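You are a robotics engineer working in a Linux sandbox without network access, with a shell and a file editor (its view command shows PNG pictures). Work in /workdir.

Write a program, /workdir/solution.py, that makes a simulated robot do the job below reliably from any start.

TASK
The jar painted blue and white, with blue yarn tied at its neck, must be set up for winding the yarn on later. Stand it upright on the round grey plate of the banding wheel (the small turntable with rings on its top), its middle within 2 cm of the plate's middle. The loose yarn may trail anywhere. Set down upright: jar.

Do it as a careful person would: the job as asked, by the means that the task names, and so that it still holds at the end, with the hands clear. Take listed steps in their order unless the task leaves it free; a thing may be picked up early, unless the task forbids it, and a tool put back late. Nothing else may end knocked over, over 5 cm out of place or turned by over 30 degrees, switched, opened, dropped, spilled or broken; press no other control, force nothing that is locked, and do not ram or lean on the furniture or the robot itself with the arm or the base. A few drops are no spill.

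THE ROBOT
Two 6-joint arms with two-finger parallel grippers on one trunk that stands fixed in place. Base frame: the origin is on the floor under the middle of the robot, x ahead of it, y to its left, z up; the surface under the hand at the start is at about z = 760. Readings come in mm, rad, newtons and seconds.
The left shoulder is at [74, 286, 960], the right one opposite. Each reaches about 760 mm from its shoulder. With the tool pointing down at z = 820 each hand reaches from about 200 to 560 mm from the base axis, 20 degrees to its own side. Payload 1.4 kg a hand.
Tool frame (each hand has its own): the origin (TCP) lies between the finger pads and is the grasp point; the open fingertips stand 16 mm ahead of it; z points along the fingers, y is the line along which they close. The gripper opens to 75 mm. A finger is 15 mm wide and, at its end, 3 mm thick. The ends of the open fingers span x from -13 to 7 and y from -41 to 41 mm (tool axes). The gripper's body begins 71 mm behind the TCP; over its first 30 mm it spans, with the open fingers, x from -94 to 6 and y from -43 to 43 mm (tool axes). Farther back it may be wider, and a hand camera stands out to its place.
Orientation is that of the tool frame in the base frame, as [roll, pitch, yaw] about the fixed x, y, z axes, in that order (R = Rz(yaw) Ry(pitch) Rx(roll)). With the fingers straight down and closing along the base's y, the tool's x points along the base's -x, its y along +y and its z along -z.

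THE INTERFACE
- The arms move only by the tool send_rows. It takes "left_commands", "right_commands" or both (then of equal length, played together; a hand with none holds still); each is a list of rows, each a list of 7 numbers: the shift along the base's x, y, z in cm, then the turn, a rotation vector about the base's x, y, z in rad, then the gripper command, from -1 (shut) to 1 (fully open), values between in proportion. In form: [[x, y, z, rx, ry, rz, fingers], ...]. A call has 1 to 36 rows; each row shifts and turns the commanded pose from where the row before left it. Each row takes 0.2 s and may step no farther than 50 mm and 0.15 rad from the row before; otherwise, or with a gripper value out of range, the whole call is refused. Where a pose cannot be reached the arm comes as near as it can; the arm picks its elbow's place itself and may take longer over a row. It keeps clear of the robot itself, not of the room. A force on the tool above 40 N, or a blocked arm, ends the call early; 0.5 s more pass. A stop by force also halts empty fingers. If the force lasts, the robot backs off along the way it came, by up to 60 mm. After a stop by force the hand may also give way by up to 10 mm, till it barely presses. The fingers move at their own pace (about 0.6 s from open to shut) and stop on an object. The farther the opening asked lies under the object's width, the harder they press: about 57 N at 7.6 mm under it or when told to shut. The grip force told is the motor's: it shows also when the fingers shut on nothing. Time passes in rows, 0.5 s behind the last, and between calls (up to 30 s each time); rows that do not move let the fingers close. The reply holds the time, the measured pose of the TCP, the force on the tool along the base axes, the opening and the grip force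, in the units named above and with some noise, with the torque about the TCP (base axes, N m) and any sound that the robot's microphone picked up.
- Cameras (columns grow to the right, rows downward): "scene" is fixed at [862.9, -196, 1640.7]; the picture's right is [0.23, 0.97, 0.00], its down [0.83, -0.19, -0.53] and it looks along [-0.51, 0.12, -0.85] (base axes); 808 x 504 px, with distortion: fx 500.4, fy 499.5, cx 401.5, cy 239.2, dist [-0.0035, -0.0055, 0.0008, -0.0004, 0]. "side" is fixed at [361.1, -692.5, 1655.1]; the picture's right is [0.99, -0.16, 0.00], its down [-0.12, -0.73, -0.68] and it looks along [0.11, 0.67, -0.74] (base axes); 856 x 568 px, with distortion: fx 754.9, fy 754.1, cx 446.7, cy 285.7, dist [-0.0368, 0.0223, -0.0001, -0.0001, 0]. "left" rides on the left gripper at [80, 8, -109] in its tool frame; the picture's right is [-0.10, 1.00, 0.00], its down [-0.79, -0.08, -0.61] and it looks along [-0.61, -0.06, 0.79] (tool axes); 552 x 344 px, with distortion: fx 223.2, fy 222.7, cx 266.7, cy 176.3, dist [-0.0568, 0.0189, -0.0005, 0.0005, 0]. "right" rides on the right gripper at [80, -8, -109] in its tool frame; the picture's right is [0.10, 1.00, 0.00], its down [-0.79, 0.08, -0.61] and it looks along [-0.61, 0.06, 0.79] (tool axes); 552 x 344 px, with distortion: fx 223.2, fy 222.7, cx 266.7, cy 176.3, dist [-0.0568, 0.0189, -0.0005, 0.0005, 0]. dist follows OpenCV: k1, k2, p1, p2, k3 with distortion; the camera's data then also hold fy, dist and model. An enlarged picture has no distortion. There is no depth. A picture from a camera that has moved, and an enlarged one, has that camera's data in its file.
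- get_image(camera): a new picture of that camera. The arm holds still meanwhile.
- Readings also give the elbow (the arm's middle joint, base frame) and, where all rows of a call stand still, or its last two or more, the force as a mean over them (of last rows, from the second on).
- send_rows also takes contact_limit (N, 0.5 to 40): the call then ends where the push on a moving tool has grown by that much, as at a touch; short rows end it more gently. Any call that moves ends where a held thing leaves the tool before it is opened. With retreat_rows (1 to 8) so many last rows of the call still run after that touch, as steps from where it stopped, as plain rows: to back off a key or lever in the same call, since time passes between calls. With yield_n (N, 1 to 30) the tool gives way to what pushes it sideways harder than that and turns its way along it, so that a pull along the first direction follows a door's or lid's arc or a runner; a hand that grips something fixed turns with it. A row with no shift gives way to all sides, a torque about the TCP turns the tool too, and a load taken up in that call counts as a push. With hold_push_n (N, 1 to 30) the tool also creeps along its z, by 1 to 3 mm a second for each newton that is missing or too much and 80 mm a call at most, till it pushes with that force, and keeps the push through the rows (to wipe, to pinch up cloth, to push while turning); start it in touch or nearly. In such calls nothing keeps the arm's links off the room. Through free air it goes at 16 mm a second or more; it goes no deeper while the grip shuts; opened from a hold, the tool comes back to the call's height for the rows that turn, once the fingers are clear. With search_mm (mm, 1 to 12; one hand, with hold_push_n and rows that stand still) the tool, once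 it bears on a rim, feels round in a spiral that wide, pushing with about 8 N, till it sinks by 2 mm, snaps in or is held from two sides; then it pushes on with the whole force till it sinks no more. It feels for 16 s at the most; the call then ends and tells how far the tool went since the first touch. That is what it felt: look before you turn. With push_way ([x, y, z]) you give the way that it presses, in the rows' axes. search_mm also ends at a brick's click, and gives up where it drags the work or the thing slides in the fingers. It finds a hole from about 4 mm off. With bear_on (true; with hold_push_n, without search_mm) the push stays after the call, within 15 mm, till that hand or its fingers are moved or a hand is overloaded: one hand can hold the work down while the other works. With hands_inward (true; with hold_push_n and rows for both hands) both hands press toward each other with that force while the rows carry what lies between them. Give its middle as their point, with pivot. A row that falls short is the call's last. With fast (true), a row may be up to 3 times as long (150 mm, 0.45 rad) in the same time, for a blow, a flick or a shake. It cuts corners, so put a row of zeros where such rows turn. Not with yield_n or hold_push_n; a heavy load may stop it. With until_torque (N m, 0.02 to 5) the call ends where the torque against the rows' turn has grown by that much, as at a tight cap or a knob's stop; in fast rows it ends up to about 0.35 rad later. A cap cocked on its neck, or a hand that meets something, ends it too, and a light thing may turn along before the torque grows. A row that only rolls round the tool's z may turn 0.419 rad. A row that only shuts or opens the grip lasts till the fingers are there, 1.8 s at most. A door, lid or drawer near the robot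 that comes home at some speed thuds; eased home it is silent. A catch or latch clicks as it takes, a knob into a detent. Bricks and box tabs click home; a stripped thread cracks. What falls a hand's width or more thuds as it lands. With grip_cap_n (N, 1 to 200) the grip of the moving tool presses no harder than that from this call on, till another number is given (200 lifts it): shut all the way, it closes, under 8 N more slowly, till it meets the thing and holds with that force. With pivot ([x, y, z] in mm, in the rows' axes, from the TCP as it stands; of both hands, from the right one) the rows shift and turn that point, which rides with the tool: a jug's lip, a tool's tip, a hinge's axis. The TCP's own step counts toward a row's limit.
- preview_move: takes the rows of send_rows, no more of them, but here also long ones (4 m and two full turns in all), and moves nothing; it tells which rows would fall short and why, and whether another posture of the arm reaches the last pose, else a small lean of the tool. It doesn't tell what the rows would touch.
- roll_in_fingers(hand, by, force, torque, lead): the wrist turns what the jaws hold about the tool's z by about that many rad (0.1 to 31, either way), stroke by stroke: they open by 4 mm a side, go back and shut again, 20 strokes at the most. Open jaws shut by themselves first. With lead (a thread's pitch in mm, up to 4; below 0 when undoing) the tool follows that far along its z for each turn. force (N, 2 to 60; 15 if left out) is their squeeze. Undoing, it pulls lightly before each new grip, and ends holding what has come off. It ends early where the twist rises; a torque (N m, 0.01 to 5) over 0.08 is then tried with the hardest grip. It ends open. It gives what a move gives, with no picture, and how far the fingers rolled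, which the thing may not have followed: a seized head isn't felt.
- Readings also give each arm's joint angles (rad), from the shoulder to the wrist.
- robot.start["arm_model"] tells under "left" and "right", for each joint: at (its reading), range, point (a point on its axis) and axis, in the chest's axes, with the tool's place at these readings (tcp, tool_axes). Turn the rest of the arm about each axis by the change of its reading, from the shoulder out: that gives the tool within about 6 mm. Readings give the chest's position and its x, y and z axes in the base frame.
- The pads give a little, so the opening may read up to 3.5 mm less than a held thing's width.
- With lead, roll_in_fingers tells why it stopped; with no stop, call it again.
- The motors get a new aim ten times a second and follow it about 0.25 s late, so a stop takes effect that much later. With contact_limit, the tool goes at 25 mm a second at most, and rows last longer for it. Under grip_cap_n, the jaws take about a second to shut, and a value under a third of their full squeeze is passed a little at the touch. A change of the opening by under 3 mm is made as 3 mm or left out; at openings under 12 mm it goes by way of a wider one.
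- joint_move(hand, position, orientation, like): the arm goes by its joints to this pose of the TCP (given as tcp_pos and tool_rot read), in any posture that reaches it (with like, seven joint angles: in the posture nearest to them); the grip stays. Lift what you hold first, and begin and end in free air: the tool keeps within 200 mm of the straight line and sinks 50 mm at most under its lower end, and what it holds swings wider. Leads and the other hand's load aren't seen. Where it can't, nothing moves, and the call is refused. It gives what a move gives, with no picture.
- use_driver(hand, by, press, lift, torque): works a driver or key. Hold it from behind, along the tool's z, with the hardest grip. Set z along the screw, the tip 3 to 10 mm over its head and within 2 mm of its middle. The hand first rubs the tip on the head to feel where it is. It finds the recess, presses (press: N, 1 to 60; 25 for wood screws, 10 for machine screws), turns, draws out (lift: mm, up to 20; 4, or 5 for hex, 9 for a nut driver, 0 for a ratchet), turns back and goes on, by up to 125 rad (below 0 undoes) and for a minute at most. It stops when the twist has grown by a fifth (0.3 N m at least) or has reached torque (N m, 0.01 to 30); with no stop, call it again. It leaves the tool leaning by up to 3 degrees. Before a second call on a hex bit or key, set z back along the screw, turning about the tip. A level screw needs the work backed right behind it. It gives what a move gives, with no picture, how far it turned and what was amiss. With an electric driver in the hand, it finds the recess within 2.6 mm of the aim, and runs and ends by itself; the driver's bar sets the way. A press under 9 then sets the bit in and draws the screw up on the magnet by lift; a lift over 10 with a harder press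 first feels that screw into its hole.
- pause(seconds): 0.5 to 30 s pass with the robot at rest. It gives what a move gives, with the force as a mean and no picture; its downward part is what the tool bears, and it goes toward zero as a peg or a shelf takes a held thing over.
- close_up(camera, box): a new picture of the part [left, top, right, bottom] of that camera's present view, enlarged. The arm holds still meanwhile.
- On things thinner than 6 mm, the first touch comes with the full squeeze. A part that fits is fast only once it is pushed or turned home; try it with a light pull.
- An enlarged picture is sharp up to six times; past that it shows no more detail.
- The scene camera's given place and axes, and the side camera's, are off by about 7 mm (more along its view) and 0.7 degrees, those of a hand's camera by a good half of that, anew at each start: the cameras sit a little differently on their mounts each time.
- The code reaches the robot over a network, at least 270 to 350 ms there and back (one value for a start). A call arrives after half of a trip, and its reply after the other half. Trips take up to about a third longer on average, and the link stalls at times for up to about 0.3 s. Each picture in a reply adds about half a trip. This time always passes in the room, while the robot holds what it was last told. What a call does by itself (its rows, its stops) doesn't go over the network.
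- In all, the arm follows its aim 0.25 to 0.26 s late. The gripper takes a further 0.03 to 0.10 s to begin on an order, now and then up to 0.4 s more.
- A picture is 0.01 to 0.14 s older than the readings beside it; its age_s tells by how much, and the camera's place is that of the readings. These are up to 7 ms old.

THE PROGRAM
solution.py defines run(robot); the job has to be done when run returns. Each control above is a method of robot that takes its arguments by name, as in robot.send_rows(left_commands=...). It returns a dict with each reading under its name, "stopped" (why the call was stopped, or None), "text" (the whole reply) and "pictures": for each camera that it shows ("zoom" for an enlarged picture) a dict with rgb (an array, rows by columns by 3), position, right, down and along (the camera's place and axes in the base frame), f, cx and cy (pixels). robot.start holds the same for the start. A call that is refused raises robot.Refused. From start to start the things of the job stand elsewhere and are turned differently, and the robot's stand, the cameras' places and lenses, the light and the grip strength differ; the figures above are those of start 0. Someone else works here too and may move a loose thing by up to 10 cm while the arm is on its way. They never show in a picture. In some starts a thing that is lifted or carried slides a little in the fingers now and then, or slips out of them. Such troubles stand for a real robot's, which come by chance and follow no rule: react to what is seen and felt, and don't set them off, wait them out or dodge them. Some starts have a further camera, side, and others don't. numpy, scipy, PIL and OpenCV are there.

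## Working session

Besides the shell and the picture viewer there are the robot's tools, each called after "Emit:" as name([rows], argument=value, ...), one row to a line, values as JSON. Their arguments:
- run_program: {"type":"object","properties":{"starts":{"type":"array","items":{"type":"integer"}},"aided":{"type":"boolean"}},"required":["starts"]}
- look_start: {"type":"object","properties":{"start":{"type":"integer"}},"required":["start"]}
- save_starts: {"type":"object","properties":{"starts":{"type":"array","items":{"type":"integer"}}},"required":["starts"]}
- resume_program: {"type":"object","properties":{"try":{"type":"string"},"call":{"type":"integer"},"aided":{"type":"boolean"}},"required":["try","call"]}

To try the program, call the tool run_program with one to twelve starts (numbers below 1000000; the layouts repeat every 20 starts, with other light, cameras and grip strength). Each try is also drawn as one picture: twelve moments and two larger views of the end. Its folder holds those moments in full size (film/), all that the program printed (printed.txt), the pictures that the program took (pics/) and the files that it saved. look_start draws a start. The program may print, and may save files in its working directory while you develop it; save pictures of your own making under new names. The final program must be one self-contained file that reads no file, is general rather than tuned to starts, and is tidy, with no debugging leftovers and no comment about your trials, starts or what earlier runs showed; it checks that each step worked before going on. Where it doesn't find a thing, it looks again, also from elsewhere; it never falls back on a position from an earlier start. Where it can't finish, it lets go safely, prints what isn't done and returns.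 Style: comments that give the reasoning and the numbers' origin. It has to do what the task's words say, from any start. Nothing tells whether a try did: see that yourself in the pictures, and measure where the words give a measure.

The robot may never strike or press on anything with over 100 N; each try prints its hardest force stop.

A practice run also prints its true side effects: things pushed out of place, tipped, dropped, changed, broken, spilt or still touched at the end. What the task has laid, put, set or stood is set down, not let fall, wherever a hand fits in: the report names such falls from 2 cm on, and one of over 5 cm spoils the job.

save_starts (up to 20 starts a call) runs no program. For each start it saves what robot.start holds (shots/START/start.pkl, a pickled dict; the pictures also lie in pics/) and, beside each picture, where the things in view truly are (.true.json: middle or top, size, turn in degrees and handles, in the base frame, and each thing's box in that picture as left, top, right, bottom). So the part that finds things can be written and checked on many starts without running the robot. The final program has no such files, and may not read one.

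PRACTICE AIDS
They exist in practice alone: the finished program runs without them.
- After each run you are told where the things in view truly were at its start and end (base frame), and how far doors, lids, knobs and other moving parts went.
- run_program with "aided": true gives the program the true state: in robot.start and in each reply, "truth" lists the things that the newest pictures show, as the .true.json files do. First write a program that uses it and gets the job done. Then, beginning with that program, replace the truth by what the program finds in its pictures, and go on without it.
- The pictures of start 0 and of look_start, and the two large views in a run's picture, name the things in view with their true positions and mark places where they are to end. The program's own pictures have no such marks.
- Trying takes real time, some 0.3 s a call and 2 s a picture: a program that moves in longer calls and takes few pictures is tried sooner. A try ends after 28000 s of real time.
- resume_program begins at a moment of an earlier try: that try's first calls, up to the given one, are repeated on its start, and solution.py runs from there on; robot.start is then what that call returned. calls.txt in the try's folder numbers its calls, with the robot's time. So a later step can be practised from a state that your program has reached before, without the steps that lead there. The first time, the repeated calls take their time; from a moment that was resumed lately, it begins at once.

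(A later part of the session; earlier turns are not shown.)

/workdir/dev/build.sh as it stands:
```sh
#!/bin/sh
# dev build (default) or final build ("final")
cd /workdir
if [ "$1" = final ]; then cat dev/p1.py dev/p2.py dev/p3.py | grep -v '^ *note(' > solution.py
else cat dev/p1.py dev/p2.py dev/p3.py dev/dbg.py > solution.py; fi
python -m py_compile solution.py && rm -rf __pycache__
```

Emit:
run_program(starts=[61240,7381,99402,250163,48804,777725,13066,560007,382908,90429,644410,21891])

```text
start 61240: the program ran to its end; ended at 240 s after 143 calls; force stops 0; side effects: none; picture: runs/025_start61240/film.png
truly, at the start (base frame, mm): leaf-patterned jar middle [714.0, -220.0, 827.0], turned -69.0 degrees; banding wheel top [410.0, 14.0, 820.0], turned -135.0 degrees; banding wheel head middle [410.0, 14.0, 814.0], turned to -0.0 degrees (shut 0.0, open 360.0); banding wheel middle [410.0, 14.0, 781.0], turned -135.0 degrees; pearl flower middle [255.0, -459.0, 762.0], turned -135.0 degrees; pearl flower middle [269.0, -473.0, 762.0], turned -50.0 degrees; pearl flower middle [243.0, -472.0, 762.0], turned -118.0 degrees; length of yarn middle [568.0, -150.0, 767.0]; pearl flower middle [257.0, -486.0, 762.0], turned -33.0 degrees; pearl flower middle [284.0, -487.0, 762.0], turned 35.0 degrees; pearl flower middle [271.0, -500.0, 762.0], turned 52.0 degrees; pearl flower middle [244.0, -498.0, 762.0], turned -16.0 degrees; backing card middle [244.0, -498.0, 760.0], turned -135.0 degrees; pearl flower middle [258.0, -513.0, 762.0], turned 69.0 degrees; pearl flower middle [245.0, -525.0, 762.0], turned 86.0 degrees; spare foam leaf middle [352.0, -519.0, 761.0], turned 15.0 degrees
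truly, at the end (base frame, mm): leaf-patterned jar middle [409.0, 15.0, 888.0], turned 43.0 degrees; banding wheel top [410.0, 14.0, 820.0], turned -136.0 degrees; pearl flower middle [243.0, -472.0, 762.0], turned -118.0 degrees; pearl flower middle [255.0, -459.0, 762.0], turned -135.0 degrees; pearl flower middle [257.0, -486.0, 762.0], turned -33.0 degrees; pearl flower middle [230.0, -484.0, 762.0], turned -101.0 degrees; pearl flower middle [269.0, -473.0, 762.0], turned -50.0 degrees; pearl flower middle [244.0, -498.0, 762.0], turned -16.0 degrees; pearl flower middle [271.0, -500.0, 762.0], turned 52.0 degrees; pearl flower middle [217.0, -497.0, 762.0], turned -84.0 degrees; backing card middle [244.0, -498.0, 760.0], turned -135.0 degrees; pearl flower middle [231.0, -511.0, 762.0], turned 1.0 degrees; pearl flower middle [258.0, -513.0, 762.0], turned 69.0 degrees; pearl flower middle [245.0, -525.0, 762.0], turned 86.0 degrees; pearl flower middle [204.0, -510.0, 762.0], turned -67.0 degrees; pearl flower middle [219.0, -524.0, 762.0], turned 18.0 degrees
truly, parts that move: banding wheel head turns from 0 (shut) to 360 (open) degrees: -0 at the start, -3.9 to -0 on the way, -0.6 at the end; yellow tea light button slides from 0 (shut) to 2 (open) mm: -0 at the start, -0 to -0 on the way, -0 at the end; pink tea light button slides from 0 (shut) to 2 (open) mm: -0 at the start, -0 to -0 on the way, -0 at the end; white tea light button slides from 0 (shut) to 2 (open) mm: -0 at the start, -0 to -0 on the way, -0 at the end; glue gun switch slides from 0 (shut) to 13 (open) mm: 0 at the start, 0 to 0 on the way, 0 at the end; hot-melt rod in the glue gun slides from 0 (shut) to 46 (open) mm: 0 at the start, 0 to 0 on the way, 0 at the end; glue gun trigger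 turns from 0 (shut) to 22 (open) degrees: -0 at the start, -0 to -0 on the way, -0 at the end; leaf punch lever turns from 0 (shut) to 14 (open) degrees: -0 at the start, -0 to -0 on the way, -0 at the end
Done: the jar stands 2 mm from the plate's middle.

start 7381: the program ran to its end; ended at 351 s after 185 calls; force stops 0; side effects: none; picture: runs/025_start7381/film.png
truly, at the start (base frame, mm): leaf-patterned jar middle [763.0, -89.0, 827.0], turned 55.0 degrees; banding wheel top [516.0, 191.0, 820.0], turned -135.0 degrees; glue gun switch middle [326.0, -508.0, 854.0], slid to 0.0 (shut 0.0, open 13.0); hot-melt rod in the glue gun middle [355.0, -558.0, 856.0], slid to 0.0 (shut 0.0, open 46.0); glue gun middle [323.0, -504.0, 808.0], turned 120.0 degrees; glue gun trigger middle [328.0, -511.0, 793.0], turned to -0.0 degrees (shut 0.0, open 22.0); wooden star middle [214.0, -379.0, 762.0], turned -110.0 degrees; wooden heart middle [176.0, -410.0, 762.0], turned -85.0 degrees; wooden heart middle [247.0, -339.0, 762.0], turned -135.0 degrees; pearl flower middle [325.0, -347.0, 762.0], turned 18.0 degrees; pearl flower middle [310.0, -333.0, 762.0], turned -67.0 degrees; glitter foam strip middle [390.0, -418.0, 761.0], turned -132.0 degrees; pearl flower middle [337.0, -334.0, 762.0], turned 1.0 degrees; pearl flower middle [323.0, -320.0, 762.0], turned -84.0 degrees; wooden star middle [145.0, -450.0, 762.0], turned -60.0 degrees; backing card middle [350.0, -322.0, 760.0], turned -135.0 degrees
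truly, at the end (base frame, mm): leaf-patterned jar middle [516.0, 194.0, 888.0], turned 46.0 degrees; banding wheel top [516.0, 191.0, 820.0], turned -136.0 degrees; glue gun switch middle [326.0, -508.0, 854.0], slid to 0.0 (shut 0.0, open 13.0); hot-melt rod in the glue gun middle [355.0, -558.0, 856.0], slid to 0.0 (shut 0.0, open 46.0); glue gun middle [323.0, -504.0, 808.0], turned 120.0 degrees; glue gun trigger middle [328.0, -511.0, 793.0], turned to -0.0 degrees (shut 0.0, open 22.0); wooden heart middle [176.0, -410.0, 762.0], turned -85.0 degrees; wooden star middle [214.0, -379.0, 762.0], turned -110.0 degrees; wooden star middle [145.0, -450.0, 762.0], turned -60.0 degrees; wooden heart middle [247.0, -339.0, 762.0], turned -135.0 degrees; pearl flower middle [325.0, -347.0, 762.0], turned 18.0 degrees; pearl flower middle [310.0, -333.0, 762.0], turned -67.0 degrees; glitter foam strip middle [390.0, -418.0, 761.0], turned -132.0 degrees; pearl flower middle [337.0, -334.0, 762.0], turned 1.0 degrees; pearl flower middle [323.0, -320.0, 762.0], turned -84.0 degrees; hair dryer middle [170.0, -647.0, 793.0], turned 43.0 degrees
truly, parts that move: glue gun switch slides from 0 (shut) to 13 (open) mm: 0 at the start, 0 to 0 on the way, 0 at the end; hot-melt rod in the glue gun slides from 0 (shut) to 46 (open) mm: 0 at the start, 0 to 0 on the way, 0 at the end; glue gun trigger turns from 0 (shut) to 22 (open) degrees: -0 at the start, -0 to -0 on the way, -0 at the end; leaf punch lever turns from 0 (shut) to 14 (open) degrees: -0 at the start, -0 to -0 on the way, -0 at the end; banding wheel head turns from 0 (shut) to 360 (open) degrees: -0 at the start, -1.9 to -0 on the way, -0.9 at the end; yellow tea light button slides from 0 (shut) to 2 (open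) mm: -0 at the start, -0 to -0 on the way, -0 at the end; white tea light button slides from 0 (shut) to 2 (open) mm: -0 at the start, -0 to -0 on the way, -0 at the end; pink tea light button slides from 0 (shut) to 2 (open) mm: -0 at the start, -0 to -0 on the way, -0 at the end
Setback: the hand's camera lost sight of the jar.
Setback: the hand's camera lost sight of the jar.
Done: the jar stands 3 mm from the plate's middle.

start 99402: the program ran to its end; ended at 232 s after 130 calls; force stops 0; side effects: none; picture: runs/025_start99402/film.png
truly, at the start (base frame, mm): leaf-patterned jar middle [764.0, 189.0, 827.0], turned 8.0 degrees; banding wheel top [587.0, -120.0, 820.0], turned -45.0 degrees; banding wheel head middle [587.0, -120.0, 814.0], turned to -0.0 degrees (shut 0.0, open 360.0); banding wheel middle [587.0, -120.0, 781.0], turned -45.0 degrees; square glass jar middle [332.0, 467.0, 822.0], turned -45.0 degrees
truly, at the end (base frame, mm): leaf-patterned jar middle [589.0, -126.0, 888.0], turned -33.0 degrees; banding wheel top [587.0, -120.0, 820.0], turned -44.0 degrees; square glass jar middle [332.0, 467.0, 822.0], turned -45.0 degrees; paint brush middle [287.0, 564.0, 765.0], turned 43.0 degrees; paint brush middle [262.0, 597.0, 765.0], turned 45.0 degrees; paint brush middle [237.0, 631.0, 765.0], turned 47.0 degrees; rinsing glass middle [449.0, 584.0, 815.0], turned -45.0 degrees; wooden plaque middle [385.0, 725.0, 766.0], turned -41.0 degrees; square glass jar middle [594.0, 559.0, 822.0], turned -45.0 degrees; old label middle [620.0, 533.0, 809.0], turned 45.0 degrees; brush pot middle [447.0, 801.0, 807.0], turned -45.0 degrees
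truly, parts that move: banding wheel head turns from 0 (shut) to 360 (open) degrees: -0 at the start, -0 to 1.2 on the way, 0.8 at the end; white tea light button slides from 0 (shut) to 2 (open) mm: -0 at the start, -0 to -0 on the way, -0 at the end; pink tea light button slides from 0 (shut) to 2 (open) mm: -0 at the start, -0 to -0 on the way, -0 at the end; yellow tea light button slides from 0 (shut) to 2 (open) mm: -0 at the start, -0 to -0 on the way, -0 at the end
Setback: the left arm stopped: stopped in row 4 (left hand): the arm was blocked (hand on something outside); the commanded pose is now the measured one.
Done: the jar stands 4 mm from the plate's middle.

start 250163: the program ran to its end; ended at 248 s after 143 calls; force stops 0; side effects: none; picture: runs/025_start250163/film.png
truly, at the start (base frame, mm): leaf-patterned jar middle [693.0, 160.0, 827.0], turned -78.0 degrees; banding wheel top [516.0, -120.0, 820.0], turned -45.0 degrees; square glass jar middle [262.0, 467.0, 822.0], turned -45.0 degrees; rinsing glass middle [378.0, 583.0, 815.0], turned -45.0 degrees; paint brush middle [216.0, 564.0, 765.0], turned 43.0 degrees; paint brush middle [192.0, 597.0, 765.0], turned 45.0 degrees; paint brush middle [166.0, 631.0, 765.0], turned 47.0 degrees; banding wheel head middle [516.0, -120.0, 814.0], turned to -0.0 degrees (shut 0.0, open 360.0); square glass jar middle [523.0, 559.0, 822.0], turned -45.0 degrees; banding wheel middle [516.0, -120.0, 781.0], turned -45.0 degrees; old label middle [549.0, 533.0, 809.0], turned 45.0 degrees; wooden plaque middle [315.0, 725.0, 766.0], turned -41.0 degrees; blue paint pot lid middle [608.0, 460.0, 818.0], turned -35.0 degrees; brush pot middle [376.0, 800.0, 807.0],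 turned -45.0 degrees; blue paint pot middle [608.0, 460.0, 790.0], turned -35.0 degrees; length of yarn middle [560.0, 252.0, 767.0]
truly, at the end (base frame, mm): leaf-patterned jar middle [516.0, -123.0, 888.0], turned -39.0 degrees; banding wheel top [516.0, -120.0, 820.0], turned -45.0 degrees; square glass jar middle [262.0, 467.0, 822.0], turned -45.0 degrees; rinsing glass middle [378.0, 583.0, 815.0], turned -45.0 degrees; paint brush middle [216.0, 564.0, 765.0], turned 43.0 degrees; paint brush middle [192.0, 597.0, 765.0], turned 45.0 degrees; paint brush middle [166.0, 631.0, 765.0], turned 47.0 degrees; square glass jar middle [523.0, 559.0, 822.0], turned -45.0 degrees; wooden plaque middle [315.0, 725.0, 766.0], turned -41.0 degrees; old label middle [549.0, 533.0, 809.0], turned 45.0 degrees; blue paint pot lid middle [608.0, 460.0, 818.0], turned -35.0 degrees; brush pot middle [376.0, 800.0, 807.0], turned -45.0 degrees; blue paint pot middle [608.0, 460.0, 790.0], turned -35.0 degrees
truly, parts that move: banding wheel head turns from 0 (shut) to 360 (open) degrees: -0 at the start, -3.3 to -0 on the way, -0.5 at the end; white tea light button slides from 0 (shut) to 2 (open) mm: -0 at the start, -0 to -0 on the way, -0 at the end; pink tea light button slides from 0 (shut) to 2 (open) mm: -0 at the start, -0 to -0 on the way, -0 at the end; yellow tea light button slides from 0 (shut) to 2 (open) mm: -0 at the start, -0 to -0 on the way, -0 at the end
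Done: the jar stands 1 mm from the plate's middle.

start 48804: the program ran to its end; ended at 332 s after 190 calls; force stops 0; side effects: none; picture: runs/025_start48804/film.png
truly, at the start (base frame, mm): leaf-patterned jar middle [709.0, -54.0, 827.0], turned -89.0 degrees; banding wheel top [445.0, 50.0, 820.0], turned -135.0 degrees; glue gun switch middle [255.0, -650.0, 854.0], slid to 0.0 (shut 0.0, open 13.0); pearl flower middle [253.0, -462.0, 762.0], turned -84.0 degrees; pearl flower middle [265.0, -449.0, 762.0], turned -101.0 degrees; pearl flower middle [267.0, -476.0, 762.0], turned 1.0 degrees; pearl flower middle [279.0, -463.0, 762.0], turned -16.0 degrees; pearl flower middle [240.0, -474.0, 762.0], turned -67.0 degrees; pearl flower middle [254.0, -489.0, 762.0], turned 18.0 degrees; pearl flower middle [278.0, -436.0, 762.0], turned -118.0 degrees; pearl flower middle [281.0, -490.0, 762.0], turned 86.0 degrees; backing card middle [279.0, -463.0, 760.0], turned -135.0 degrees; pearl flower middle [268.0, -503.0, 762.0], turned 103.0 degrees; wooden heart middle [176.0, -480.0, 762.0], turned -135.0 degrees; glitter foam strip middle [319.0, -559.0, 761.0], turned -132.0 degrees; glitter foam strip middle [361.0, -523.0, 761.0], turned -138.0 degrees
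truly, at the end (base frame, mm): leaf-patterned jar middle [444.0, 52.0, 888.0], turned -138.0 degrees; banding wheel top [445.0, 50.0, 820.0], turned -136.0 degrees; glue gun switch middle [255.0, -650.0, 854.0], slid to 0.0 (shut 0.0, open 13.0); pearl flower middle [240.0, -474.0, 762.0], turned -67.0 degrees; pearl flower middle [253.0, -462.0, 762.0], turned -84.0 degrees; pearl flower middle [254.0, -489.0, 762.0], turned 18.0 degrees; pearl flower middle [265.0, -449.0, 762.0], turned -101.0 degrees; pearl flower middle [279.0, -463.0, 762.0], turned -16.0 degrees; pearl flower middle [268.0, -503.0, 762.0], turned 103.0 degrees; pearl flower middle [281.0, -490.0, 762.0], turned 86.0 degrees; pearl flower middle [278.0, -436.0, 762.0], turned -118.0 degrees; backing card middle [279.0, -463.0, 760.0], turned -135.0 degrees; wooden heart middle [176.0, -480.0, 762.0], turned -135.0 degrees; glue gun middle [253.0, -645.0, 808.0], turned 120.0 degrees; wooden star middle [144.0, -521.0, 762.0], turned -110.0 degrees; glitter foam strip middle [319.0, -559.0, 761.0], turned -132.0 degrees
truly, parts that move: glue gun switch slides from 0 (shut) to 13 (open) mm: 0 at the start, 0 to 0 on the way, 0 at the end; banding wheel head turns from 0 (shut) to 360 (open) degrees: -0 at the start, -1 to 1.8 on the way, -1 at the end; white tea light button slides from 0 (shut) to 2 (open) mm: -0 at the start, -0 to -0 on the way, -0 at the end; hot-melt rod in the glue gun slides from 0 (shut) to 46 (open) mm: 0 at the start, 0 to 0 on the way, 0 at the end; glue gun trigger turns from 0 (shut) to 22 (open) degrees: -0 at the start, -0 to -0 on the way, -0 at the end; leaf punch lever turns from 0 (shut) to 14 (open) degrees: -0 at the start, -0 to -0 on the way, -0 at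 the end; yellow tea light button slides from 0 (shut) to 2 (open) mm: -0 at the start, -0 to -0 on the way, -0 at the end; pink tea light button slides from 0 (shut) to 2 (open) mm: -0 at the start, -0 to -0 on the way, -0 at the end
Setback: the right arm stopped: stopped in row 13 (right hand): the held thing left the tool; the commanded pose is now the measured one.
Done: the jar stands 2 mm from the plate's middle.

start 777725: the program ran to its end; ended at 141 s after 90 calls; force stops 0; side effects: none; picture: runs/025_start777725/film.png
truly, at the start (base frame, mm): leaf-patterned jar middle [539.0, -59.0, 827.0], turned 77.0 degrees; banding wheel top [445.0, 50.0, 820.0], turned -135.0 degrees; banding wheel head middle [445.0, 50.0, 814.0], turned to -0.0 degrees (shut 0.0, open 360.0); banding wheel middle [445.0, 50.0, 781.0], turned -135.0 degrees; pearl flower middle [291.0, -424.0, 762.0], turned -135.0 degrees; pearl flower middle [278.0, -436.0, 762.0], turned -118.0 degrees; pearl flower middle [305.0, -438.0, 762.0], turned -50.0 degrees; pearl flower middle [292.0, -450.0, 762.0], turned -33.0 degrees; pearl flower middle [265.0, -449.0, 762.0], turned -101.0 degrees; pearl flower middle [319.0, -452.0, 762.0], turned 35.0 degrees; pearl flower middle [279.0, -463.0, 762.0], turned -16.0 degrees; pearl flower middle [306.0, -465.0, 762.0], turned 52.0 degrees; pearl flower middle [253.0, -462.0, 762.0], turned -84.0 degrees; backing card middle [279.0, -463.0, 760.0], turned -135.0 degrees; pearl flower middle [267.0, -476.0, 762.0], turned 1.0 degrees; pearl flower middle [294.0, -477.0, 762.0], turned 69.0 degrees
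truly, at the end (base frame, mm): leaf-patterned jar middle [443.0, 55.0, 888.0], turned 47.0 degrees; banding wheel top [445.0, 50.0, 820.0], turned -139.0 degrees; glue gun switch middle [255.0, -650.0, 854.0], slid to 0.0 (shut 0.0, open 13.0); pearl flower middle [253.0, -462.0, 762.0], turned -84.0 degrees; pearl flower middle [240.0, -474.0, 762.0], turned -67.0 degrees; pearl flower middle [267.0, -476.0, 762.0], turned 1.0 degrees; pearl flower middle [254.0, -489.0, 762.0], turned 18.0 degrees; pearl flower middle [265.0, -449.0, 762.0], turned -101.0 degrees; pearl flower middle [279.0, -463.0, 762.0], turned -16.0 degrees; pearl flower middle [281.0, -490.0, 762.0], turned 86.0 degrees; pearl flower middle [268.0, -503.0, 762.0], turned 103.0 degrees; pearl flower middle [278.0, -436.0, 762.0], turned -118.0 degrees; backing card middle [279.0, -463.0, 760.0], turned -135.0 degrees; pearl flower middle [294.0, -477.0, 762.0], turned 69.0 degrees; pearl flower middle [292.0, -450.0, 762.0], turned -33.0 degrees; pearl flower middle [306.0, -465.0, 762.0], turned 52.0 degrees
truly, parts that move: banding wheel head turns from 0 (shut) to 360 (open) degrees: -0 at the start, -6.8 to -0 on the way, -4.3 at the end; glue gun switch slides from 0 (shut) to 13 (open) mm: 0 at the start, 0 to 0 on the way, 0 at the end
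Done: the jar stands 7 mm from the plate's middle.

start 13066: the program ran to its end; ended at 550 s after 319 calls; force stops 0; side effects: none; picture: runs/025_start13066/film.png
truly, at the start (base frame, mm): leaf-patterned jar middle [672.0, 13.0, 827.0], turned 16.0 degrees; banding wheel top [481.0, 85.0, 820.0], turned -135.0 degrees; banding wheel head middle [481.0, 85.0, 814.0], turned to -0.0 degrees (shut 0.0, open 360.0); banding wheel middle [481.0, 85.0, 781.0], turned -135.0 degrees; length of yarn middle [572.0, -56.0, 768.0]; pearl flower middle [326.0, -388.0, 762.0], turned -135.0 degrees; pearl flower middle [313.0, -401.0, 762.0], turned -118.0 degrees; pearl flower middle [340.0, -402.0, 762.0], turned -50.0 degrees; pearl flower middle [301.0, -414.0, 762.0], turned -101.0 degrees; pearl flower middle [327.0, -415.0, 762.0], turned -33.0 degrees; pearl flower middle [288.0, -426.0, 762.0], turned -84.0 degrees; pearl flower middle [354.0, -416.0, 762.0], turned 35.0 degrees; pearl flower middle [315.0, -428.0, 762.0], turned -16.0 degrees; backing card middle [315.0, -428.0, 760.0], turned -135.0 degrees; pearl flower middle [342.0, -429.0, 762.0], turned 52.0 degrees; pearl flower middle [275.0, -439.0, 762.0], turned -67.0 degrees
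truly, at the end (base frame, mm): leaf-patterned jar middle [485.0, 87.0, 888.0], turned 42.0 degrees; banding wheel top [481.0, 85.0, 820.0], turned -134.0 degrees; glue gun switch middle [291.0, -614.0, 854.0], slid to 0.0 (shut 0.0, open 13.0); glue gun middle [288.0, -610.0, 808.0], turned 120.0 degrees; hot-melt rod in the glue gun middle [319.0, -664.0, 856.0], slid to 0.0 (shut 0.0, open 46.0); wooden heart middle [212.0, -445.0, 762.0], turned -135.0 degrees; pearl flower middle [275.0, -439.0, 762.0], turned -67.0 degrees; pearl flower middle [289.0, -453.0, 762.0], turned 18.0 degrees; pearl flower middle [303.0, -467.0, 762.0], turned 103.0 degrees; wooden star middle [179.0, -485.0, 762.0], turned -110.0 degrees; pearl flower middle [288.0, -426.0, 762.0], turned -84.0 degrees; pearl flower middle [302.0, -440.0, 762.0], turned 1.0 degrees; pearl flower middle [316.0, -455.0, 762.0], turned 86.0 degrees; pearl flower middle [301.0, -414.0, 762.0], turned -101.0 degrees; pearl flower middle [315.0, -428.0, 762.0], turned -16.0 degrees; pearl flower middle [329.0, -442.0, 762.0], turned 69.0 degrees
truly, parts that move: banding wheel head turns from 0 (shut) to 360 (open) degrees: -0 at the start, -0 to 5.7 on the way, 1.1 at the end; white tea light button slides from 0 (shut) to 2 (open) mm: -0 at the start, -0 to -0 on the way, -0 at the end; glue gun switch slides from 0 (shut) to 13 (open) mm: 0 at the start, 0 to 0 on the way, 0 at the end; hot-melt rod in the glue gun slides from 0 (shut) to 46 (open) mm: 0 at the start, 0 to 0 on the way, 0 at the end
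Setback: the jar has slid in the fingers.
Setback: the jar has slid in the fingers.
Setback: the right arm stopped: stopped in row 7 (right hand): the held thing left the tool; the commanded pose is now the measured one.
Setback: the right arm stopped: stopped in row 5 (right hand): the held thing left the tool; the commanded pose is now the measured one.
Done: the jar stands 4 mm from the plate's middle.

start 560007: the program ran to its end; ended at 140 s after 87 calls; force stops 0; side effects: none; picture: runs/025_start560007/film.png
truly, at the start (base frame, mm): leaf-patterned jar middle [753.0, -118.0, 827.0], turned 62.0 degrees; banding wheel top [481.0, 85.0, 820.0], turned -135.0 degrees; glue gun switch middle [291.0, -614.0, 854.0], slid to 0.0 (shut 0.0, open 13.0); pearl flower middle [275.0, -439.0, 762.0], turned -67.0 degrees; pearl flower middle [288.0, -426.0, 762.0], turned -84.0 degrees; wooden heart middle [212.0, -445.0, 762.0], turned -135.0 degrees; glue gun middle [288.0, -610.0, 808.0], turned 120.0 degrees; backing card middle [315.0, -428.0, 760.0], turned -135.0 degrees; hot-melt rod in the glue gun middle [319.0, -664.0, 856.0], slid to 0.0 (shut 0.0, open 46.0); wooden star middle [179.0, -485.0, 762.0], turned -110.0 degrees; pearl flower middle [326.0, -388.0, 762.0], turned -135.0 degrees; glue gun trigger middle [292.0, -617.0, 793.0], turned to -0.0 degrees (shut 0.0, open 22.0); glitter foam strip middle [354.0, -524.0, 761.0], turned -132.0 degrees; wooden heart middle [141.0, -516.0, 762.0], turned -85.0 degrees; banding wheel head middle [481.0, 85.0, 814.0], turned to -0.0 degrees (shut 0.0, open 360.0); glitter foam strip middle [396.0, -488.0, 761.0], turned -138.0 degrees
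truly, at the end (base frame, mm): leaf-patterned jar middle [479.0, 87.0, 888.0], turned 55.0 degrees; banding wheel top [481.0, 85.0, 820.0], turned -133.0 degrees; glue gun switch middle [291.0, -614.0, 854.0], slid to 0.0 (shut 0.0, open 13.0); wooden heart middle [212.0, -445.0, 762.0], turned -135.0 degrees; pearl flower middle [288.0, -426.0, 762.0], turned -84.0 degrees; glue gun middle [288.0, -610.0, 808.0], turned 120.0 degrees; wooden star middle [179.0, -485.0, 762.0], turned -110.0 degrees; hot-melt rod in the glue gun middle [319.0, -664.0, 856.0], slid to 0.0 (shut 0.0, open 46.0); backing card middle [315.0, -428.0, 760.0], turned -135.0 degrees; pearl flower middle [326.0, -388.0, 762.0], turned -135.0 degrees; glue gun trigger middle [292.0, -617.0, 793.0], turned to -0.0 degrees (shut 0.0, open 22.0); wooden heart middle [141.0, -516.0, 762.0], turned -85.0 degrees; glitter foam strip middle [354.0, -524.0, 761.0], turned -132.0 degrees; glitter foam strip middle [396.0, -488.0, 761.0], turned -138.0 degrees; wooden star middle [110.0, -556.0, 762.0], turned -60.0 degrees; spare foam leaf middle [423.0, -448.0, 761.0], turned 15.0 degrees
truly, parts that move: glue gun switch slides from 0 (shut) to 13 (open) mm: 0 at the start, 0 to 0 on the way, 0 at the end; hot-melt rod in the glue gun slides from 0 (shut) to 46 (open) mm: 0 at the start, 0 to 0 on the way, 0 at the end; glue gun trigger turns from 0 (shut) to 22 (open) degrees: -0 at the start, -0 to -0 on the way, -0 at the end; banding wheel head turns from 0 (shut) to 360 (open) degrees: -0 at the start, -0 to 1.5 on the way, 1.5 at the end; yellow tea light button slides from 0 (shut) to 2 (open) mm: -0 at the start, -0 to -0 on the way, -0 at the end
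Done: the jar stands 4 mm from the plate's middle.

start 382908: the program ran to its end; ended at 139 s after 91 calls; force stops 0; side effects: none; picture: runs/025_start382908/film.png
truly, at the start (base frame, mm): leaf-patterned jar middle [599.0, -159.0, 827.0], turned -170.0 degrees; banding wheel top [445.0, -21.0, 820.0], turned -135.0 degrees; banding wheel head middle [445.0, -21.0, 814.0], turned to -0.0 degrees (shut 0.0, open 360.0); pearl flower middle [291.0, -494.0, 762.0], turned -135.0 degrees; pearl flower middle [305.0, -508.0, 762.0], turned -50.0 degrees; pearl flower middle [278.0, -507.0, 762.0], turned -118.0 degrees; banding wheel middle [445.0, -21.0, 781.0], turned -135.0 degrees; pearl flower middle [319.0, -522.0, 762.0], turned 35.0 degrees; pearl flower middle [292.0, -521.0, 762.0], turned -33.0 degrees; pearl flower middle [265.0, -520.0, 762.0], turned -101.0 degrees; pearl flower middle [306.0, -535.0, 762.0], turned 52.0 degrees; pearl flower middle [279.0, -534.0, 762.0], turned -16.0 degrees; backing card middle [279.0, -534.0, 760.0], turned -135.0 degrees; pearl flower middle [253.0, -532.0, 762.0], turned -84.0 degrees; pearl flower middle [294.0, -548.0, 762.0], turned 69.0 degrees; pearl flower middle [267.0, -547.0, 762.0], turned 1.0 degrees
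truly, at the end (base frame, mm): leaf-patterned jar middle [447.0, -18.0, 888.0], turned -146.0 degrees; banding wheel top [445.0, -21.0, 820.0], turned -135.0 degrees; pearl flower middle [278.0, -507.0, 762.0], turned -118.0 degrees; pearl flower middle [265.0, -520.0, 762.0], turned -101.0 degrees; pearl flower middle [291.0, -494.0, 762.0], turned -135.0 degrees; pearl flower middle [253.0, -532.0, 762.0], turned -84.0 degrees; pearl flower middle [292.0, -521.0, 762.0], turned -33.0 degrees; pearl flower middle [279.0, -534.0, 762.0], turned -16.0 degrees; pearl flower middle [305.0, -508.0, 762.0], turned -50.0 degrees; pearl flower middle [240.0, -545.0, 762.0], turned -67.0 degrees; pearl flower middle [267.0, -547.0, 762.0], turned 1.0 degrees; backing card middle [279.0, -534.0, 760.0], turned -135.0 degrees; pearl flower middle [254.0, -559.0, 762.0], turned 18.0 degrees; pearl flower middle [306.0, -535.0, 762.0], turned 52.0 degrees; pearl flower middle [294.0, -548.0, 762.0], turned 69.0 degrees; pearl flower middle [319.0, -522.0, 762.0], turned 35.0 degrees
truly, parts that move: banding wheel head turns from 0 (shut) to 360 (open) degrees: -0 at the start, -0.3 to 0.1 on the way, -0.3 at the end; white tea light button slides from 0 (shut) to 2 (open) mm: -0 at the start, -0 to -0 on the way, -0 at the end; yellow tea light button slides from 0 (shut) to 2 (open) mm: -0 at the start, -0 to -0 on the way, -0 at the end
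Done: the jar stands 4 mm from the plate's middle.

start 90429: the program ran to its end; ended at 141 s after 92 calls; force stops 0; side effects: none; picture: runs/025_start90429/film.png
truly, at the start (base frame, mm): leaf-patterned jar middle [622.0, -56.0, 827.0], turned -149.0 degrees; banding wheel top [445.0, 50.0, 820.0], turned -135.0 degrees; banding wheel head middle [445.0, 50.0, 814.0], turned to -0.0 degrees (shut 0.0, open 360.0); banding wheel middle [445.0, 50.0, 781.0], turned -135.0 degrees; pearl flower middle [291.0, -424.0, 762.0], turned -135.0 degrees; pearl flower middle [278.0, -436.0, 762.0], turned -118.0 degrees; pearl flower middle [305.0, -438.0, 762.0], turned -50.0 degrees; pearl flower middle [265.0, -449.0, 762.0], turned -101.0 degrees; pearl flower middle [292.0, -450.0, 762.0], turned -33.0 degrees; pearl flower middle [319.0, -452.0, 762.0], turned 35.0 degrees; pearl flower middle [279.0, -463.0, 762.0], turned -16.0 degrees; pearl flower middle [253.0, -462.0, 762.0], turned -84.0 degrees; pearl flower middle [306.0, -465.0, 762.0], turned 52.0 degrees; backing card middle [279.0, -463.0, 760.0], turned -135.0 degrees; pearl flower middle [267.0, -476.0, 762.0], turned 1.0 degrees; pearl flower middle [294.0, -477.0, 762.0], turned 69.0 degrees
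truly, at the end (base frame, mm): leaf-patterned jar middle [445.0, 53.0, 888.0], turned -136.0 degrees; banding wheel top [445.0, 50.0, 820.0], turned -135.0 degrees; glue gun switch middle [255.0, -650.0, 854.0], slid to 0.0 (shut 0.0, open 13.0); pearl flower middle [240.0, -474.0, 762.0], turned -67.0 degrees; pearl flower middle [253.0, -462.0, 762.0], turned -84.0 degrees; pearl flower middle [254.0, -489.0, 762.0], turned 18.0 degrees; pearl flower middle [267.0, -476.0, 762.0], turned 1.0 degrees; pearl flower middle [265.0, -449.0, 762.0], turned -101.0 degrees; pearl flower middle [279.0, -463.0, 762.0], turned -16.0 degrees; pearl flower middle [268.0, -503.0, 762.0], turned 103.0 degrees; pearl flower middle [281.0, -490.0, 762.0], turned 86.0 degrees; pearl flower middle [278.0, -436.0, 762.0], turned -118.0 degrees; backing card middle [279.0, -463.0, 760.0], turned -135.0 degrees; pearl flower middle [294.0, -477.0, 762.0], turned 69.0 degrees; pearl flower middle [292.0, -450.0, 762.0], turned -33.0 degrees; pearl flower middle [306.0, -465.0, 762.0], turned 52.0 degrees
truly, parts that move: banding wheel head turns from 0 (shut) to 360 (open) degrees: -0 at the start, -0 to 0.6 on the way, 0.3 at the end; white tea light button slides from 0 (shut) to 2 (open) mm: -0 at the start, -0 to -0 on the way, -0 at the end; glue gun switch slides from 0 (shut) to 13 (open) mm: 0 at the start, 0 to 0 on the way, 0 at the end
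Done: the jar stands 4 mm from the plate's middle.

start 644410: the program ran to its end; ended at 235 s after 150 calls; force stops 0; side effects: none; picture: runs/025_start644410/film.png
truly, at the start (base frame, mm): leaf-patterned jar middle [714.0, -106.0, 827.0], turned -88.0 degrees; banding wheel top [445.0, 50.0, 820.0], turned -135.0 degrees; banding wheel head middle [445.0, 50.0, 814.0], turned to -0.0 degrees (shut 0.0, open 360.0); banding wheel middle [445.0, 50.0, 781.0], turned -135.0 degrees; pearl flower middle [291.0, -424.0, 762.0], turned -135.0 degrees; pearl flower middle [278.0, -436.0, 762.0], turned -118.0 degrees; length of yarn middle [550.0, -144.0, 768.0]; pearl flower middle [305.0, -438.0, 762.0], turned -50.0 degrees; pearl flower middle [265.0, -449.0, 762.0], turned -101.0 degrees; pearl flower middle [292.0, -450.0, 762.0], turned -33.0 degrees; pearl flower middle [319.0, -452.0, 762.0], turned 35.0 degrees; pearl flower middle [279.0, -463.0, 762.0], turned -16.0 degrees; pearl flower middle [253.0, -462.0, 762.0], turned -84.0 degrees; backing card middle [279.0, -463.0, 760.0], turned -135.0 degrees; pearl flower middle [306.0, -465.0, 762.0], turned 52.0 degrees; pearl flower middle [267.0, -476.0, 762.0], turned 1.0 degrees
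truly, at the end (base frame, mm): leaf-patterned jar middle [445.0, 52.0, 888.0], turned -138.0 degrees; banding wheel top [445.0, 50.0, 820.0], turned -135.0 degrees; glue gun switch middle [255.0, -650.0, 854.0], slid to 0.0 (shut 0.0, open 13.0); pearl flower middle [253.0, -462.0, 762.0], turned -84.0 degrees; pearl flower middle [240.0, -474.0, 762.0], turned -67.0 degrees; pearl flower middle [267.0, -476.0, 762.0], turned 1.0 degrees; pearl flower middle [254.0, -489.0, 762.0], turned 18.0 degrees; pearl flower middle [265.0, -449.0, 762.0], turned -101.0 degrees; pearl flower middle [279.0, -463.0, 762.0], turned -16.0 degrees; pearl flower middle [281.0, -490.0, 762.0], turned 86.0 degrees; pearl flower middle [268.0, -503.0, 762.0], turned 103.0 degrees; pearl flower middle [278.0, -436.0, 762.0], turned -118.0 degrees; backing card middle [279.0, -463.0, 760.0], turned -135.0 degrees; pearl flower middle [294.0, -477.0, 762.0], turned 69.0 degrees; pearl flower middle [292.0, -450.0, 762.0], turned -33.0 degrees; pearl flower middle [306.0, -465.0, 762.0], turned 52.0 degrees
truly, parts that move: banding wheel head turns from 0 (shut) to 360 (open) degrees: -0 at the start, -4.2 to -0 on the way, -0.3 at the end; white tea light button slides from 0 (shut) to 2 (open) mm: -0 at the start, -0 to -0 on the way, -0 at the end; yellow tea light button slides from 0 (shut) to 2 (open) mm: -0 at the start, -0 to -0 on the way, -0 at the end; pink tea light button slides from 0 (shut) to 2 (open) mm: -0 at the start, -0 to -0 on the way, -0 at the end; glue gun switch slides from 0 (shut) to 13 (open) mm: 0 at the start, 0 to 0 on the way, 0 at the end
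Done: the jar stands 3 mm from the plate's middle.

start 21891: the program ran to its end; ended at 1129 s after 646 calls; force stops 0; side effects: none; picture: runs/025_start21891/film.png
truly, at the start (base frame, mm): leaf-patterned jar middle [656.0, -58.0, 827.0], turned 42.0 degrees; banding wheel top [410.0, 14.0, 820.0], turned -135.0 degrees; banding wheel head middle [410.0, 14.0, 814.0], turned to -0.0 degrees (shut 0.0, open 360.0); banding wheel middle [410.0, 14.0, 781.0], turned -135.0 degrees; pearl flower middle [269.0, -473.0, 762.0], turned -50.0 degrees; length of yarn middle [641.0, -219.0, 767.0]; pearl flower middle [284.0, -487.0, 762.0], turned 35.0 degrees; pearl flower middle [271.0, -500.0, 762.0], turned 52.0 degrees; backing card middle [244.0, -499.0, 760.0], turned -135.0 degrees
truly, at the end (base frame, mm): leaf-patterned jar middle [590.0, -38.0, 827.0], turned 28.0 degrees; banding wheel top [410.0, 14.0, 820.0], turned -135.0 degrees; pearl flower middle [255.0, -459.0, 762.0], turned -135.0 degrees; pearl flower middle [243.0, -472.0, 762.0], turned -118.0 degrees; pearl flower middle [269.0, -473.0, 762.0], turned -50.0 degrees; pearl flower middle [257.0, -486.0, 762.0], turned -33.0 degrees; pearl flower middle [230.0, -484.0, 762.0], turned -101.0 degrees; pearl flower middle [244.0, -499.0, 762.0], turned -16.0 degrees; pearl flower middle [271.0, -500.0, 762.0], turned 52.0 degrees; pearl flower middle [217.0, -497.0, 762.0], turned -84.0 degrees; backing card middle [244.0, -499.0, 760.0], turned -135.0 degrees; pearl flower middle [258.0, -513.0, 762.0], turned 69.0 degrees; pearl flower middle [231.0, -511.0, 762.0], turned 1.0 degrees; pearl flower middle [245.0, -525.0, 762.0], turned 86.0 degrees; pearl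 flower middle [204.0, -510.0, 762.0], turned -67.0 degrees; pearl flower middle [218.0, -524.0, 762.0], turned 18.0 degrees
truly, parts that move: banding wheel head turns from 0 (shut) to 360 (open) degrees: -0 at the start, -0 to -0 on the way, -0 at the end; white tea light button slides from 0 (shut) to 2 (open) mm: -0 at the start, -0 to -0 on the way, -0 at the end; glue gun switch slides from 0 (shut) to 13 (open) mm: 0 at the start, 0 to 0 on the way, 0 at the end; hot-melt rod in the glue gun slides from 0 (shut) to 46 (open) mm: 0 at the start, 0 to 0 on the way, 0 at the end; glue gun trigger turns from 0 (shut) to 22 (open) degrees: -0 at the start, -0 to -0 on the way, -0 at the end; leaf punch lever turns from 0 (shut) to 14 (open) degrees: -0 at the start, -0 to -0 on the way, -0 at the end
Setback: the jar has slid in the fingers.
Setback: the right arm stopped: stopped in row 2 (right hand): the held thing left the tool; the commanded pose is now the measured one.
Setback: the right arm stopped: stopped in row 4 (right hand): the held thing left the tool; the commanded pose is now the measured one.
Not done: the jar is not set up on the plate's middle, since 12 attempts did not get it there.
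```

View /workdir/runs/025_start21891/film.png

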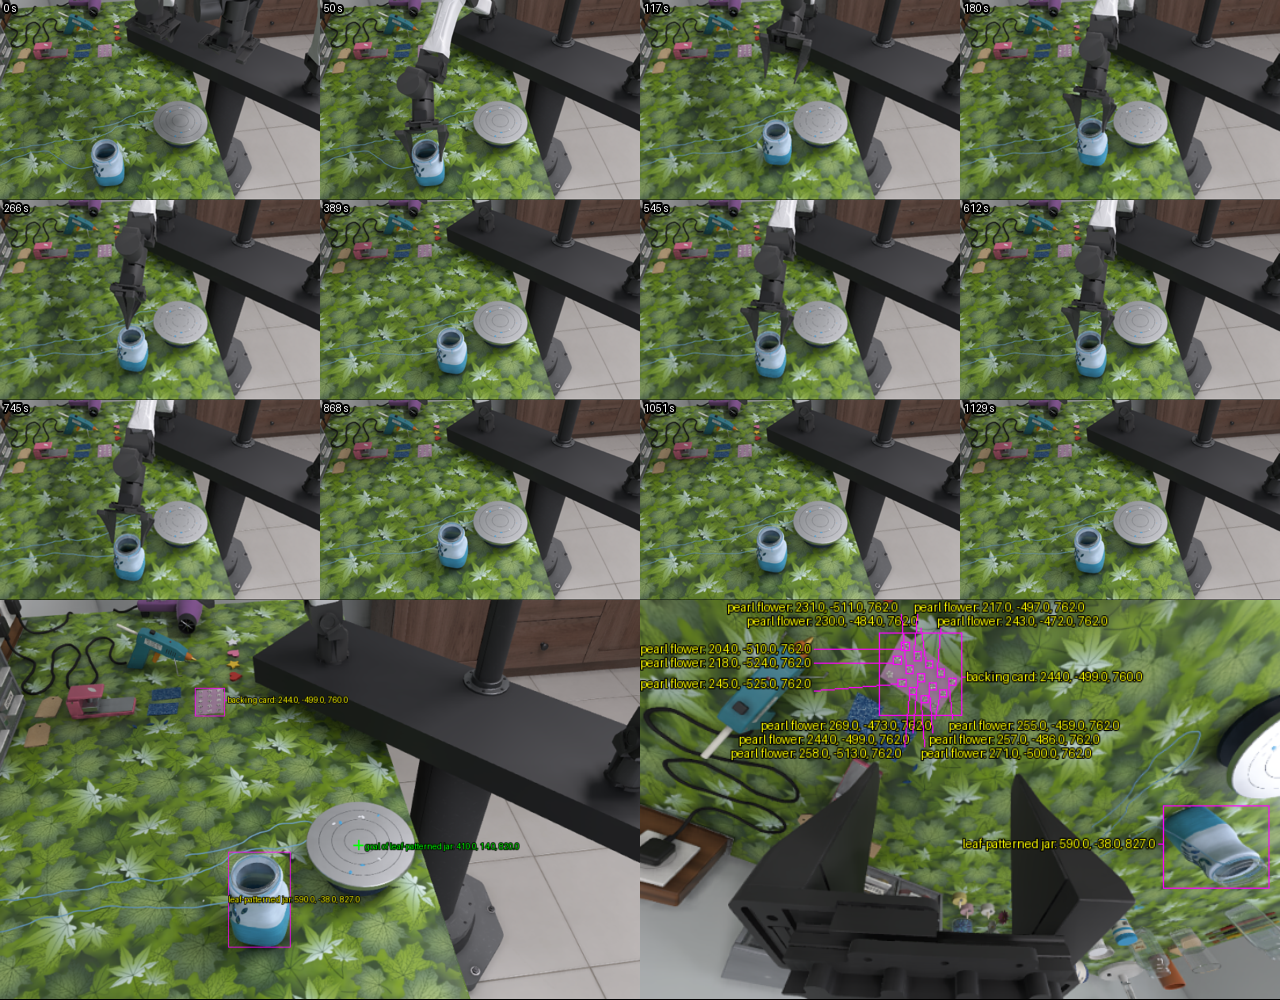

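```bash
cd /workdir/runs/025_start21891; ls; ls pics | wc -l; head -c 9000 calls.txt
```

```text
calls.txt
film
film.png
pics
printed.txt
solution.py
536
1 0.2 s get_image
2 1.0 s close_up
3 2.0 s close_up
4 2.7 s get_image
5 3.4 s close_up
6 4.5 s close_up
7 13.0 s send_rows
8 18.6 s send_rows
9 19.0 s get_image
10 20.3 s close_up
11 27.3 s send_rows
12 27.7 s close_up
13 30.6 s send_rows
14 31.1 s close_up
15 33.6 s send_rows
16 34.0 s close_up
17 35.9 s send_rows
18 36.2 s close_up
19 38.2 s send_rows
20 39.9 s send_rows
21 41.6 s send_rows
22 43.4 s send_rows
23 45.2 s send_rows
24 46.9 s send_rows
25 48.6 s send_rows
26 49.0 s close_up
27 49.8 s get_image
28 50.5 s close_up
29 51.1 s close_up
30 52.0 s get_image
31 52.8 s close_up
32 53.4 s close_up
33 55.8 s send_rows
34 57.5 s send_rows
35 59.2 s send_rows
36 60.9 s send_rows
37 62.7 s send_rows
38 64.4 s send_rows
39 64.8 s close_up
40 66.8 s send_rows
41 71.5 s send_rows
42 72.2 s get_image
43 72.9 s close_up
44 73.6 s close_up
45 74.8 s get_image
46 75.5 s close_up
47 76.2 s close_up
48 77.4 s close_up
49 79.1 s send_rows
50 82.7 s send_rows
51 84.5 s send_rows
52 86.2 s send_rows
53 87.9 s send_rows
54 89.5 s send_rows
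55 91.3 s send_rows
56 93.0 s send_rows
57 94.7 s send_rows
58 96.4 s send_rows
59 98.1 s send_rows
60 100.3 s send_rows
61 101.8 s send_rows
62 103.8 s send_rows
63 105.7 s send_rows
64 107.4 s send_rows
65 109.2 s send_rows
66 110.9 s send_rows
67 111.3 s close_up
68 113.8 s send_rows
69 117.3 s send_rows
70 125.4 s send_rows
71 125.9 s get_image
72 126.7 s close_up
73 127.8 s close_up
74 128.5 s get_image
75 129.3 s close_up
76 130.3 s close_up
77 138.9 s send_rows
78 139.3 s get_image
79 140.6 s close_up
80 147.5 s send_rows
81 147.9 s close_up
82 151.0 s send_rows
83 151.4 s close_up
84 154.0 s send_rows
85 154.3 s close_up
86 156.2 s send_rows
87 156.6 s close_up
88 158.3 s send_rows
89 160.0 s send_rows
90 160.4 s close_up
91 161.0 s get_image
92 161.8 s close_up
93 162.4 s close_up
94 163.3 s get_image
95 164.1 s close_up
96 164.7 s close_up
97 166.9 s send_rows
98 168.6 s send_rows
99 170.4 s send_rows
100 172.1 s send_rows
101 172.4 s close_up
102 174.3 s send_rows
103 176.1 s send_rows
104 177.8 s send_rows
105 179.8 s send_rows
106 181.4 s send_rows
107 183.2 s send_rows
108 184.9 s send_rows
109 186.6 s send_rows
110 188.3 s send_rows
111 190.4 s send_rows
112 191.7 s send_rows
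113 193.1 s send_rows
114 194.8 s send_rows
115 196.5 s send_rows
116 198.3 s send_rows
117 200.1 s send_rows
118 201.8 s send_rows
119 203.6 s send_rows
120 204.0 s close_up
121 206.3 s send_rows
122 209.8 s send_rows
123 217.9 s send_rows
124 218.2 s get_image
125 218.9 s close_up
126 220.0 s close_up
127 220.8 s get_image
128 221.6 s close_up
129 222.6 s close_up
130 231.2 s send_rows
131 231.6 s get_image
132 233.0 s close_up
133 239.8 s send_rows
134 240.2 s close_up
135 243.4 s send_rows
136 243.7 s close_up
137 246.3 s send_rows
138 246.7 s close_up
139 248.6 s send_rows
140 249.0 s close_up
141 250.9 s send_rows
142 251.3 s close_up
143 251.9 s get_image
144 252.6 s close_up
145 253.2 s close_up
146 254.1 s get_image
147 254.9 s close_up
148 255.6 s close_up
149 257.9 s send_rows
150 259.6 s send_rows
151 261.4 s send_rows
152 263.0 s send_rows
153 263.4 s close_up
154 266.0 s send_rows
155 267.3 s send_rows
156 269.2 s send_rows
157 271.8 s send_rows
158 273.5 s send_rows
159 275.2 s send_rows
160 276.9 s send_rows
161 278.6 s send_rows
162 279.0 s close_up
163 281.3 s send_rows
164 285.1 s send_rows
165 293.2 s send_rows
166 293.5 s get_image
167 294.3 s close_up
168 295.3 s close_up
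169 296.1 s get_image
170 296.9 s close_up
171 298.4 s close_up
172 306.9 s send_rows
173 307.3 s get_image
174 308.5 s close_up
175 315.3 s send_rows
176 315.6 s close_up
177 318.6 s send_rows
178 318.9 s close_up
179 321.5 s send_rows
180 321.9 s close_up
181 323.8 s send_rows
182 324.2 s close_up
183 326.0 s send_rows
184 327.8 s send_rows
185 328.2 s close_up
186 329.0 s get_image
187 329.7 s close_up
188 330.3 s close_up
189 331.2 s get_image
190 331.9 s close_up
191 332.5 s close_up
192 335.1 s send_rows
193 336.7 s send_rows
194 338.5 s send_rows
195 340.2 s send_rows
196 341.9 s send_rows
197 342.3 s close_up
198 344.1 s send_rows
199 345.8 s send_rows
200 347.6 s send_rows
201 349.3 s send_rows
202 351.0 s send_rows
203 352.8 s send_rows
204 354.5 s send_rows
205 356.3 s send_rows
206 358.0 s send_rows
207 359.7 s send_rows
208 361.4 s send_rows
209 362.7 s send_rows
210 363.9 s send_rows
211 365.4 s send_rows
212 367.1 s send_rows
213 368.9 s send_rows
214 370.6 s send_rows
215 372.2 s send_rows
216 374.0 s send_rows
217 374.4 s close_up
218 376.7 s send_rows
219 380.5 s send_rows
220 388.6 s send_rows
221 389.0 s get_image
222 389.7 s close_up
223 390.8 s close_up
224 391.6 s get_image
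225 392.3 s close_up
226 393.6 s close_up
227 402.1 s send_rows
228 402.5 s get_image
229 403.8 s close_up
230 410.6 s send_rows
231 411.1 s close_up
232 414.2 s send_rows
233 414.6 s close_up
234 417.2 s send_rows
235 417.6 s close_up
236 419.5 s send_rows
237 420.0 s close_up
238 421.9 s send_rows
239 422.3 s close_up
240 422.9 s get_image
241 423.6 s close_up
242 424.2 s close_up
243 425.1 s get_image
244 425.9 s close_up
245 426.5 s close_up
246 428.8 s send_rows
247 430.6 s send_rows
248 432.3 s send_rows
249 434.0 s send_rows
250 435.8 s send_rows
251 436.1 s close_up
252 437.8 s send_rows
253 439.5 s send_rows
254 441.3 s send_rows
255 442.9 s send_rows
256 444.7 s send_rows
257 446.4 s send_rows
258 448.2 s send_rows
259 450.0 s send_rows
260 451.7 s send_rows
261 453.4 s send_rows
262 455.1 s send_rows
263 456.4 s send_rows
264 457.6 s send_rows
265 459.3 s send_rows
266 461.1 s send_rows
267 462.8 s send_rows
268 464.5 s send_rows
269 466.3 s send_rows
270 468.0 s send_rows
271 468.4 s close_up
272 470.8 s send_rows
273 474.5 s send_rows
274 482.6 s send_rows
275 483.0 s get_image
276 483.8 s close_up
277 484.8 s close_up
278 485.5 s get_image
279 486.2 s close_up
280 487.3 s close_up
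281 495.9 s send_rows
282 496.2 s get_image
283 497.4 s close_up
284 504.2 s send_rows
285 504.6 s close_up
286 507.8 s send_rows
287 508.2 s close_up
288 510.8 s send_rows
289 511.2 s close_up
290 513.2 s send_rows
291 513.6 s close_up
292 515.5 s send_rows
293 515.9 s close_up
294 516.7 s get_image
295 517.4 s close_up
296 518.1 s close_up
297 519.0 s get_image
298 519.8 s close_up
299 520.4 s close_up
300 522.5 s send_rows
301 524.2 s send_rows
302 525.9 s send_rows
303 527.6 s send_rows
304 529.3 s send_rows
305 529.8 s close_up
306 531.3 s send_rows
307 533.0 s send_rows
308 534.8 s send_rows
309 536.4 s send_rows
310 538.2 s send_rows
311 539.9 s send_rows
312 541.6 s send_rows
313 543.3 s send_rows
314 545.0 s send_rows
315 546.8 s send_rows
316 548.8 s send_rows
317 550.7 s send_rows
318 552.1 s send_rows
319 553.4 s send_rows
320 555.1 s send_rows
321 556.8 s send_rows
322 558.6 s send_rows
323 560.3 s send_rows
324 562.0 s send_rows
325 563.8 s send_rows
326 564.2 s close_up
327 566.6 s send_rows
328 570.6 s send_rows
329 578.7 s send_rows
330 579.0 s get_image
331 579.8 s close_up
332 580.7 s close_up
333 581.5 s get_image
334 582.2 s close_up
335 583.2 s close_up
336 591.9 s send_rows
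337 592.2 s get_image
338 593.5 s close_up
339 600.3 s send_rows
340 600.7 s close_up
341 603.8 s send_rows
342 604.2 s close_up
343 606.8 s send_rows
344 607.2 s close_up
345 609.1 s send_rows
346 609.5 s close_up
347 611.5 s send_rows
348 611.9 s close_up
349 612.5 s get_image
350 613.1 s close_up
351 613.7 s close_up
352 614.7 s get_image
353 615.5 s close_up
354 616.1 s close_up
355 618.5 s send_rows
356 620.2 s send_rows
357 621.8 s send_rows
358 623.6 s send_rows
359 625.3 s send_rows
360 625.6 s close_up
361 627.1 s send_rows
362 628.9 s send_rows
363 630.7 s send_rows
364 632.4 s send_rows
365 634.1 s send_rows
366 635.9 s send_rows
367 637.6 s send_rows
368 639.4 s send_rows
369 641.1 s send_rows
370 642.8 s send_rows
371 644.5 s send_rows
372 645.8 s send_rows
373 647.1 s send_rows
374 648.6 s send_rows
375 650.4 s send_rows
376 652.1 s send_rows
377 653.9 s send_rows
378 655.5 s send_rows
379 657.2 s send_rows
380 657.6 s close_up
381 660.0 s send_rows
382 663.9 s send_rows
383 672.0 s send_rows
384 672.4 s get_image
385 673.1 s close_up
386 674.2 s close_up
387 675.0 s get_image
388 675.7 s close_up
389 676.9 s close_up
390 685.5 s send_rows
391 685.9 s get_image
392 687.0 s close_up
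393 694.0 s send_rows
394 694.4 s close_up
395 697.6 s send_rows
396 697.9 s close_up
397 700.6 s send_rows
398 701.1 s close_up
399 703.1 s send_rows
400 703.5 s close_up
401 705.4 s send_rows
402 705.8 s close_up
403 706.3 s get_image
404 707.1 s close_up
405 707.7 s close_up
406 708.6 s get_image
407 709.4 s close_up
408 710.0 s close_up
409 712.3 s send_rows
410 714.0 s send_rows
411 715.7 s send_rows
412 717.4 s send_rows
413 719.1 s send_rows
414 719.5 s close_up
415 721.1 s send_rows
416 723.0 s send_rows
417 724.8 s send_rows
418 726.6 s send_rows
419 728.4 s send_rows
420 730.1 s send_rows
421 731.8 s send_rows
422 733.6 s send_rows
423 735.3 s send_rows
```

```bash
cd /workdir; cp solution.py dev/final_025.py; dev/build.sh
```

```text
(no output)
```

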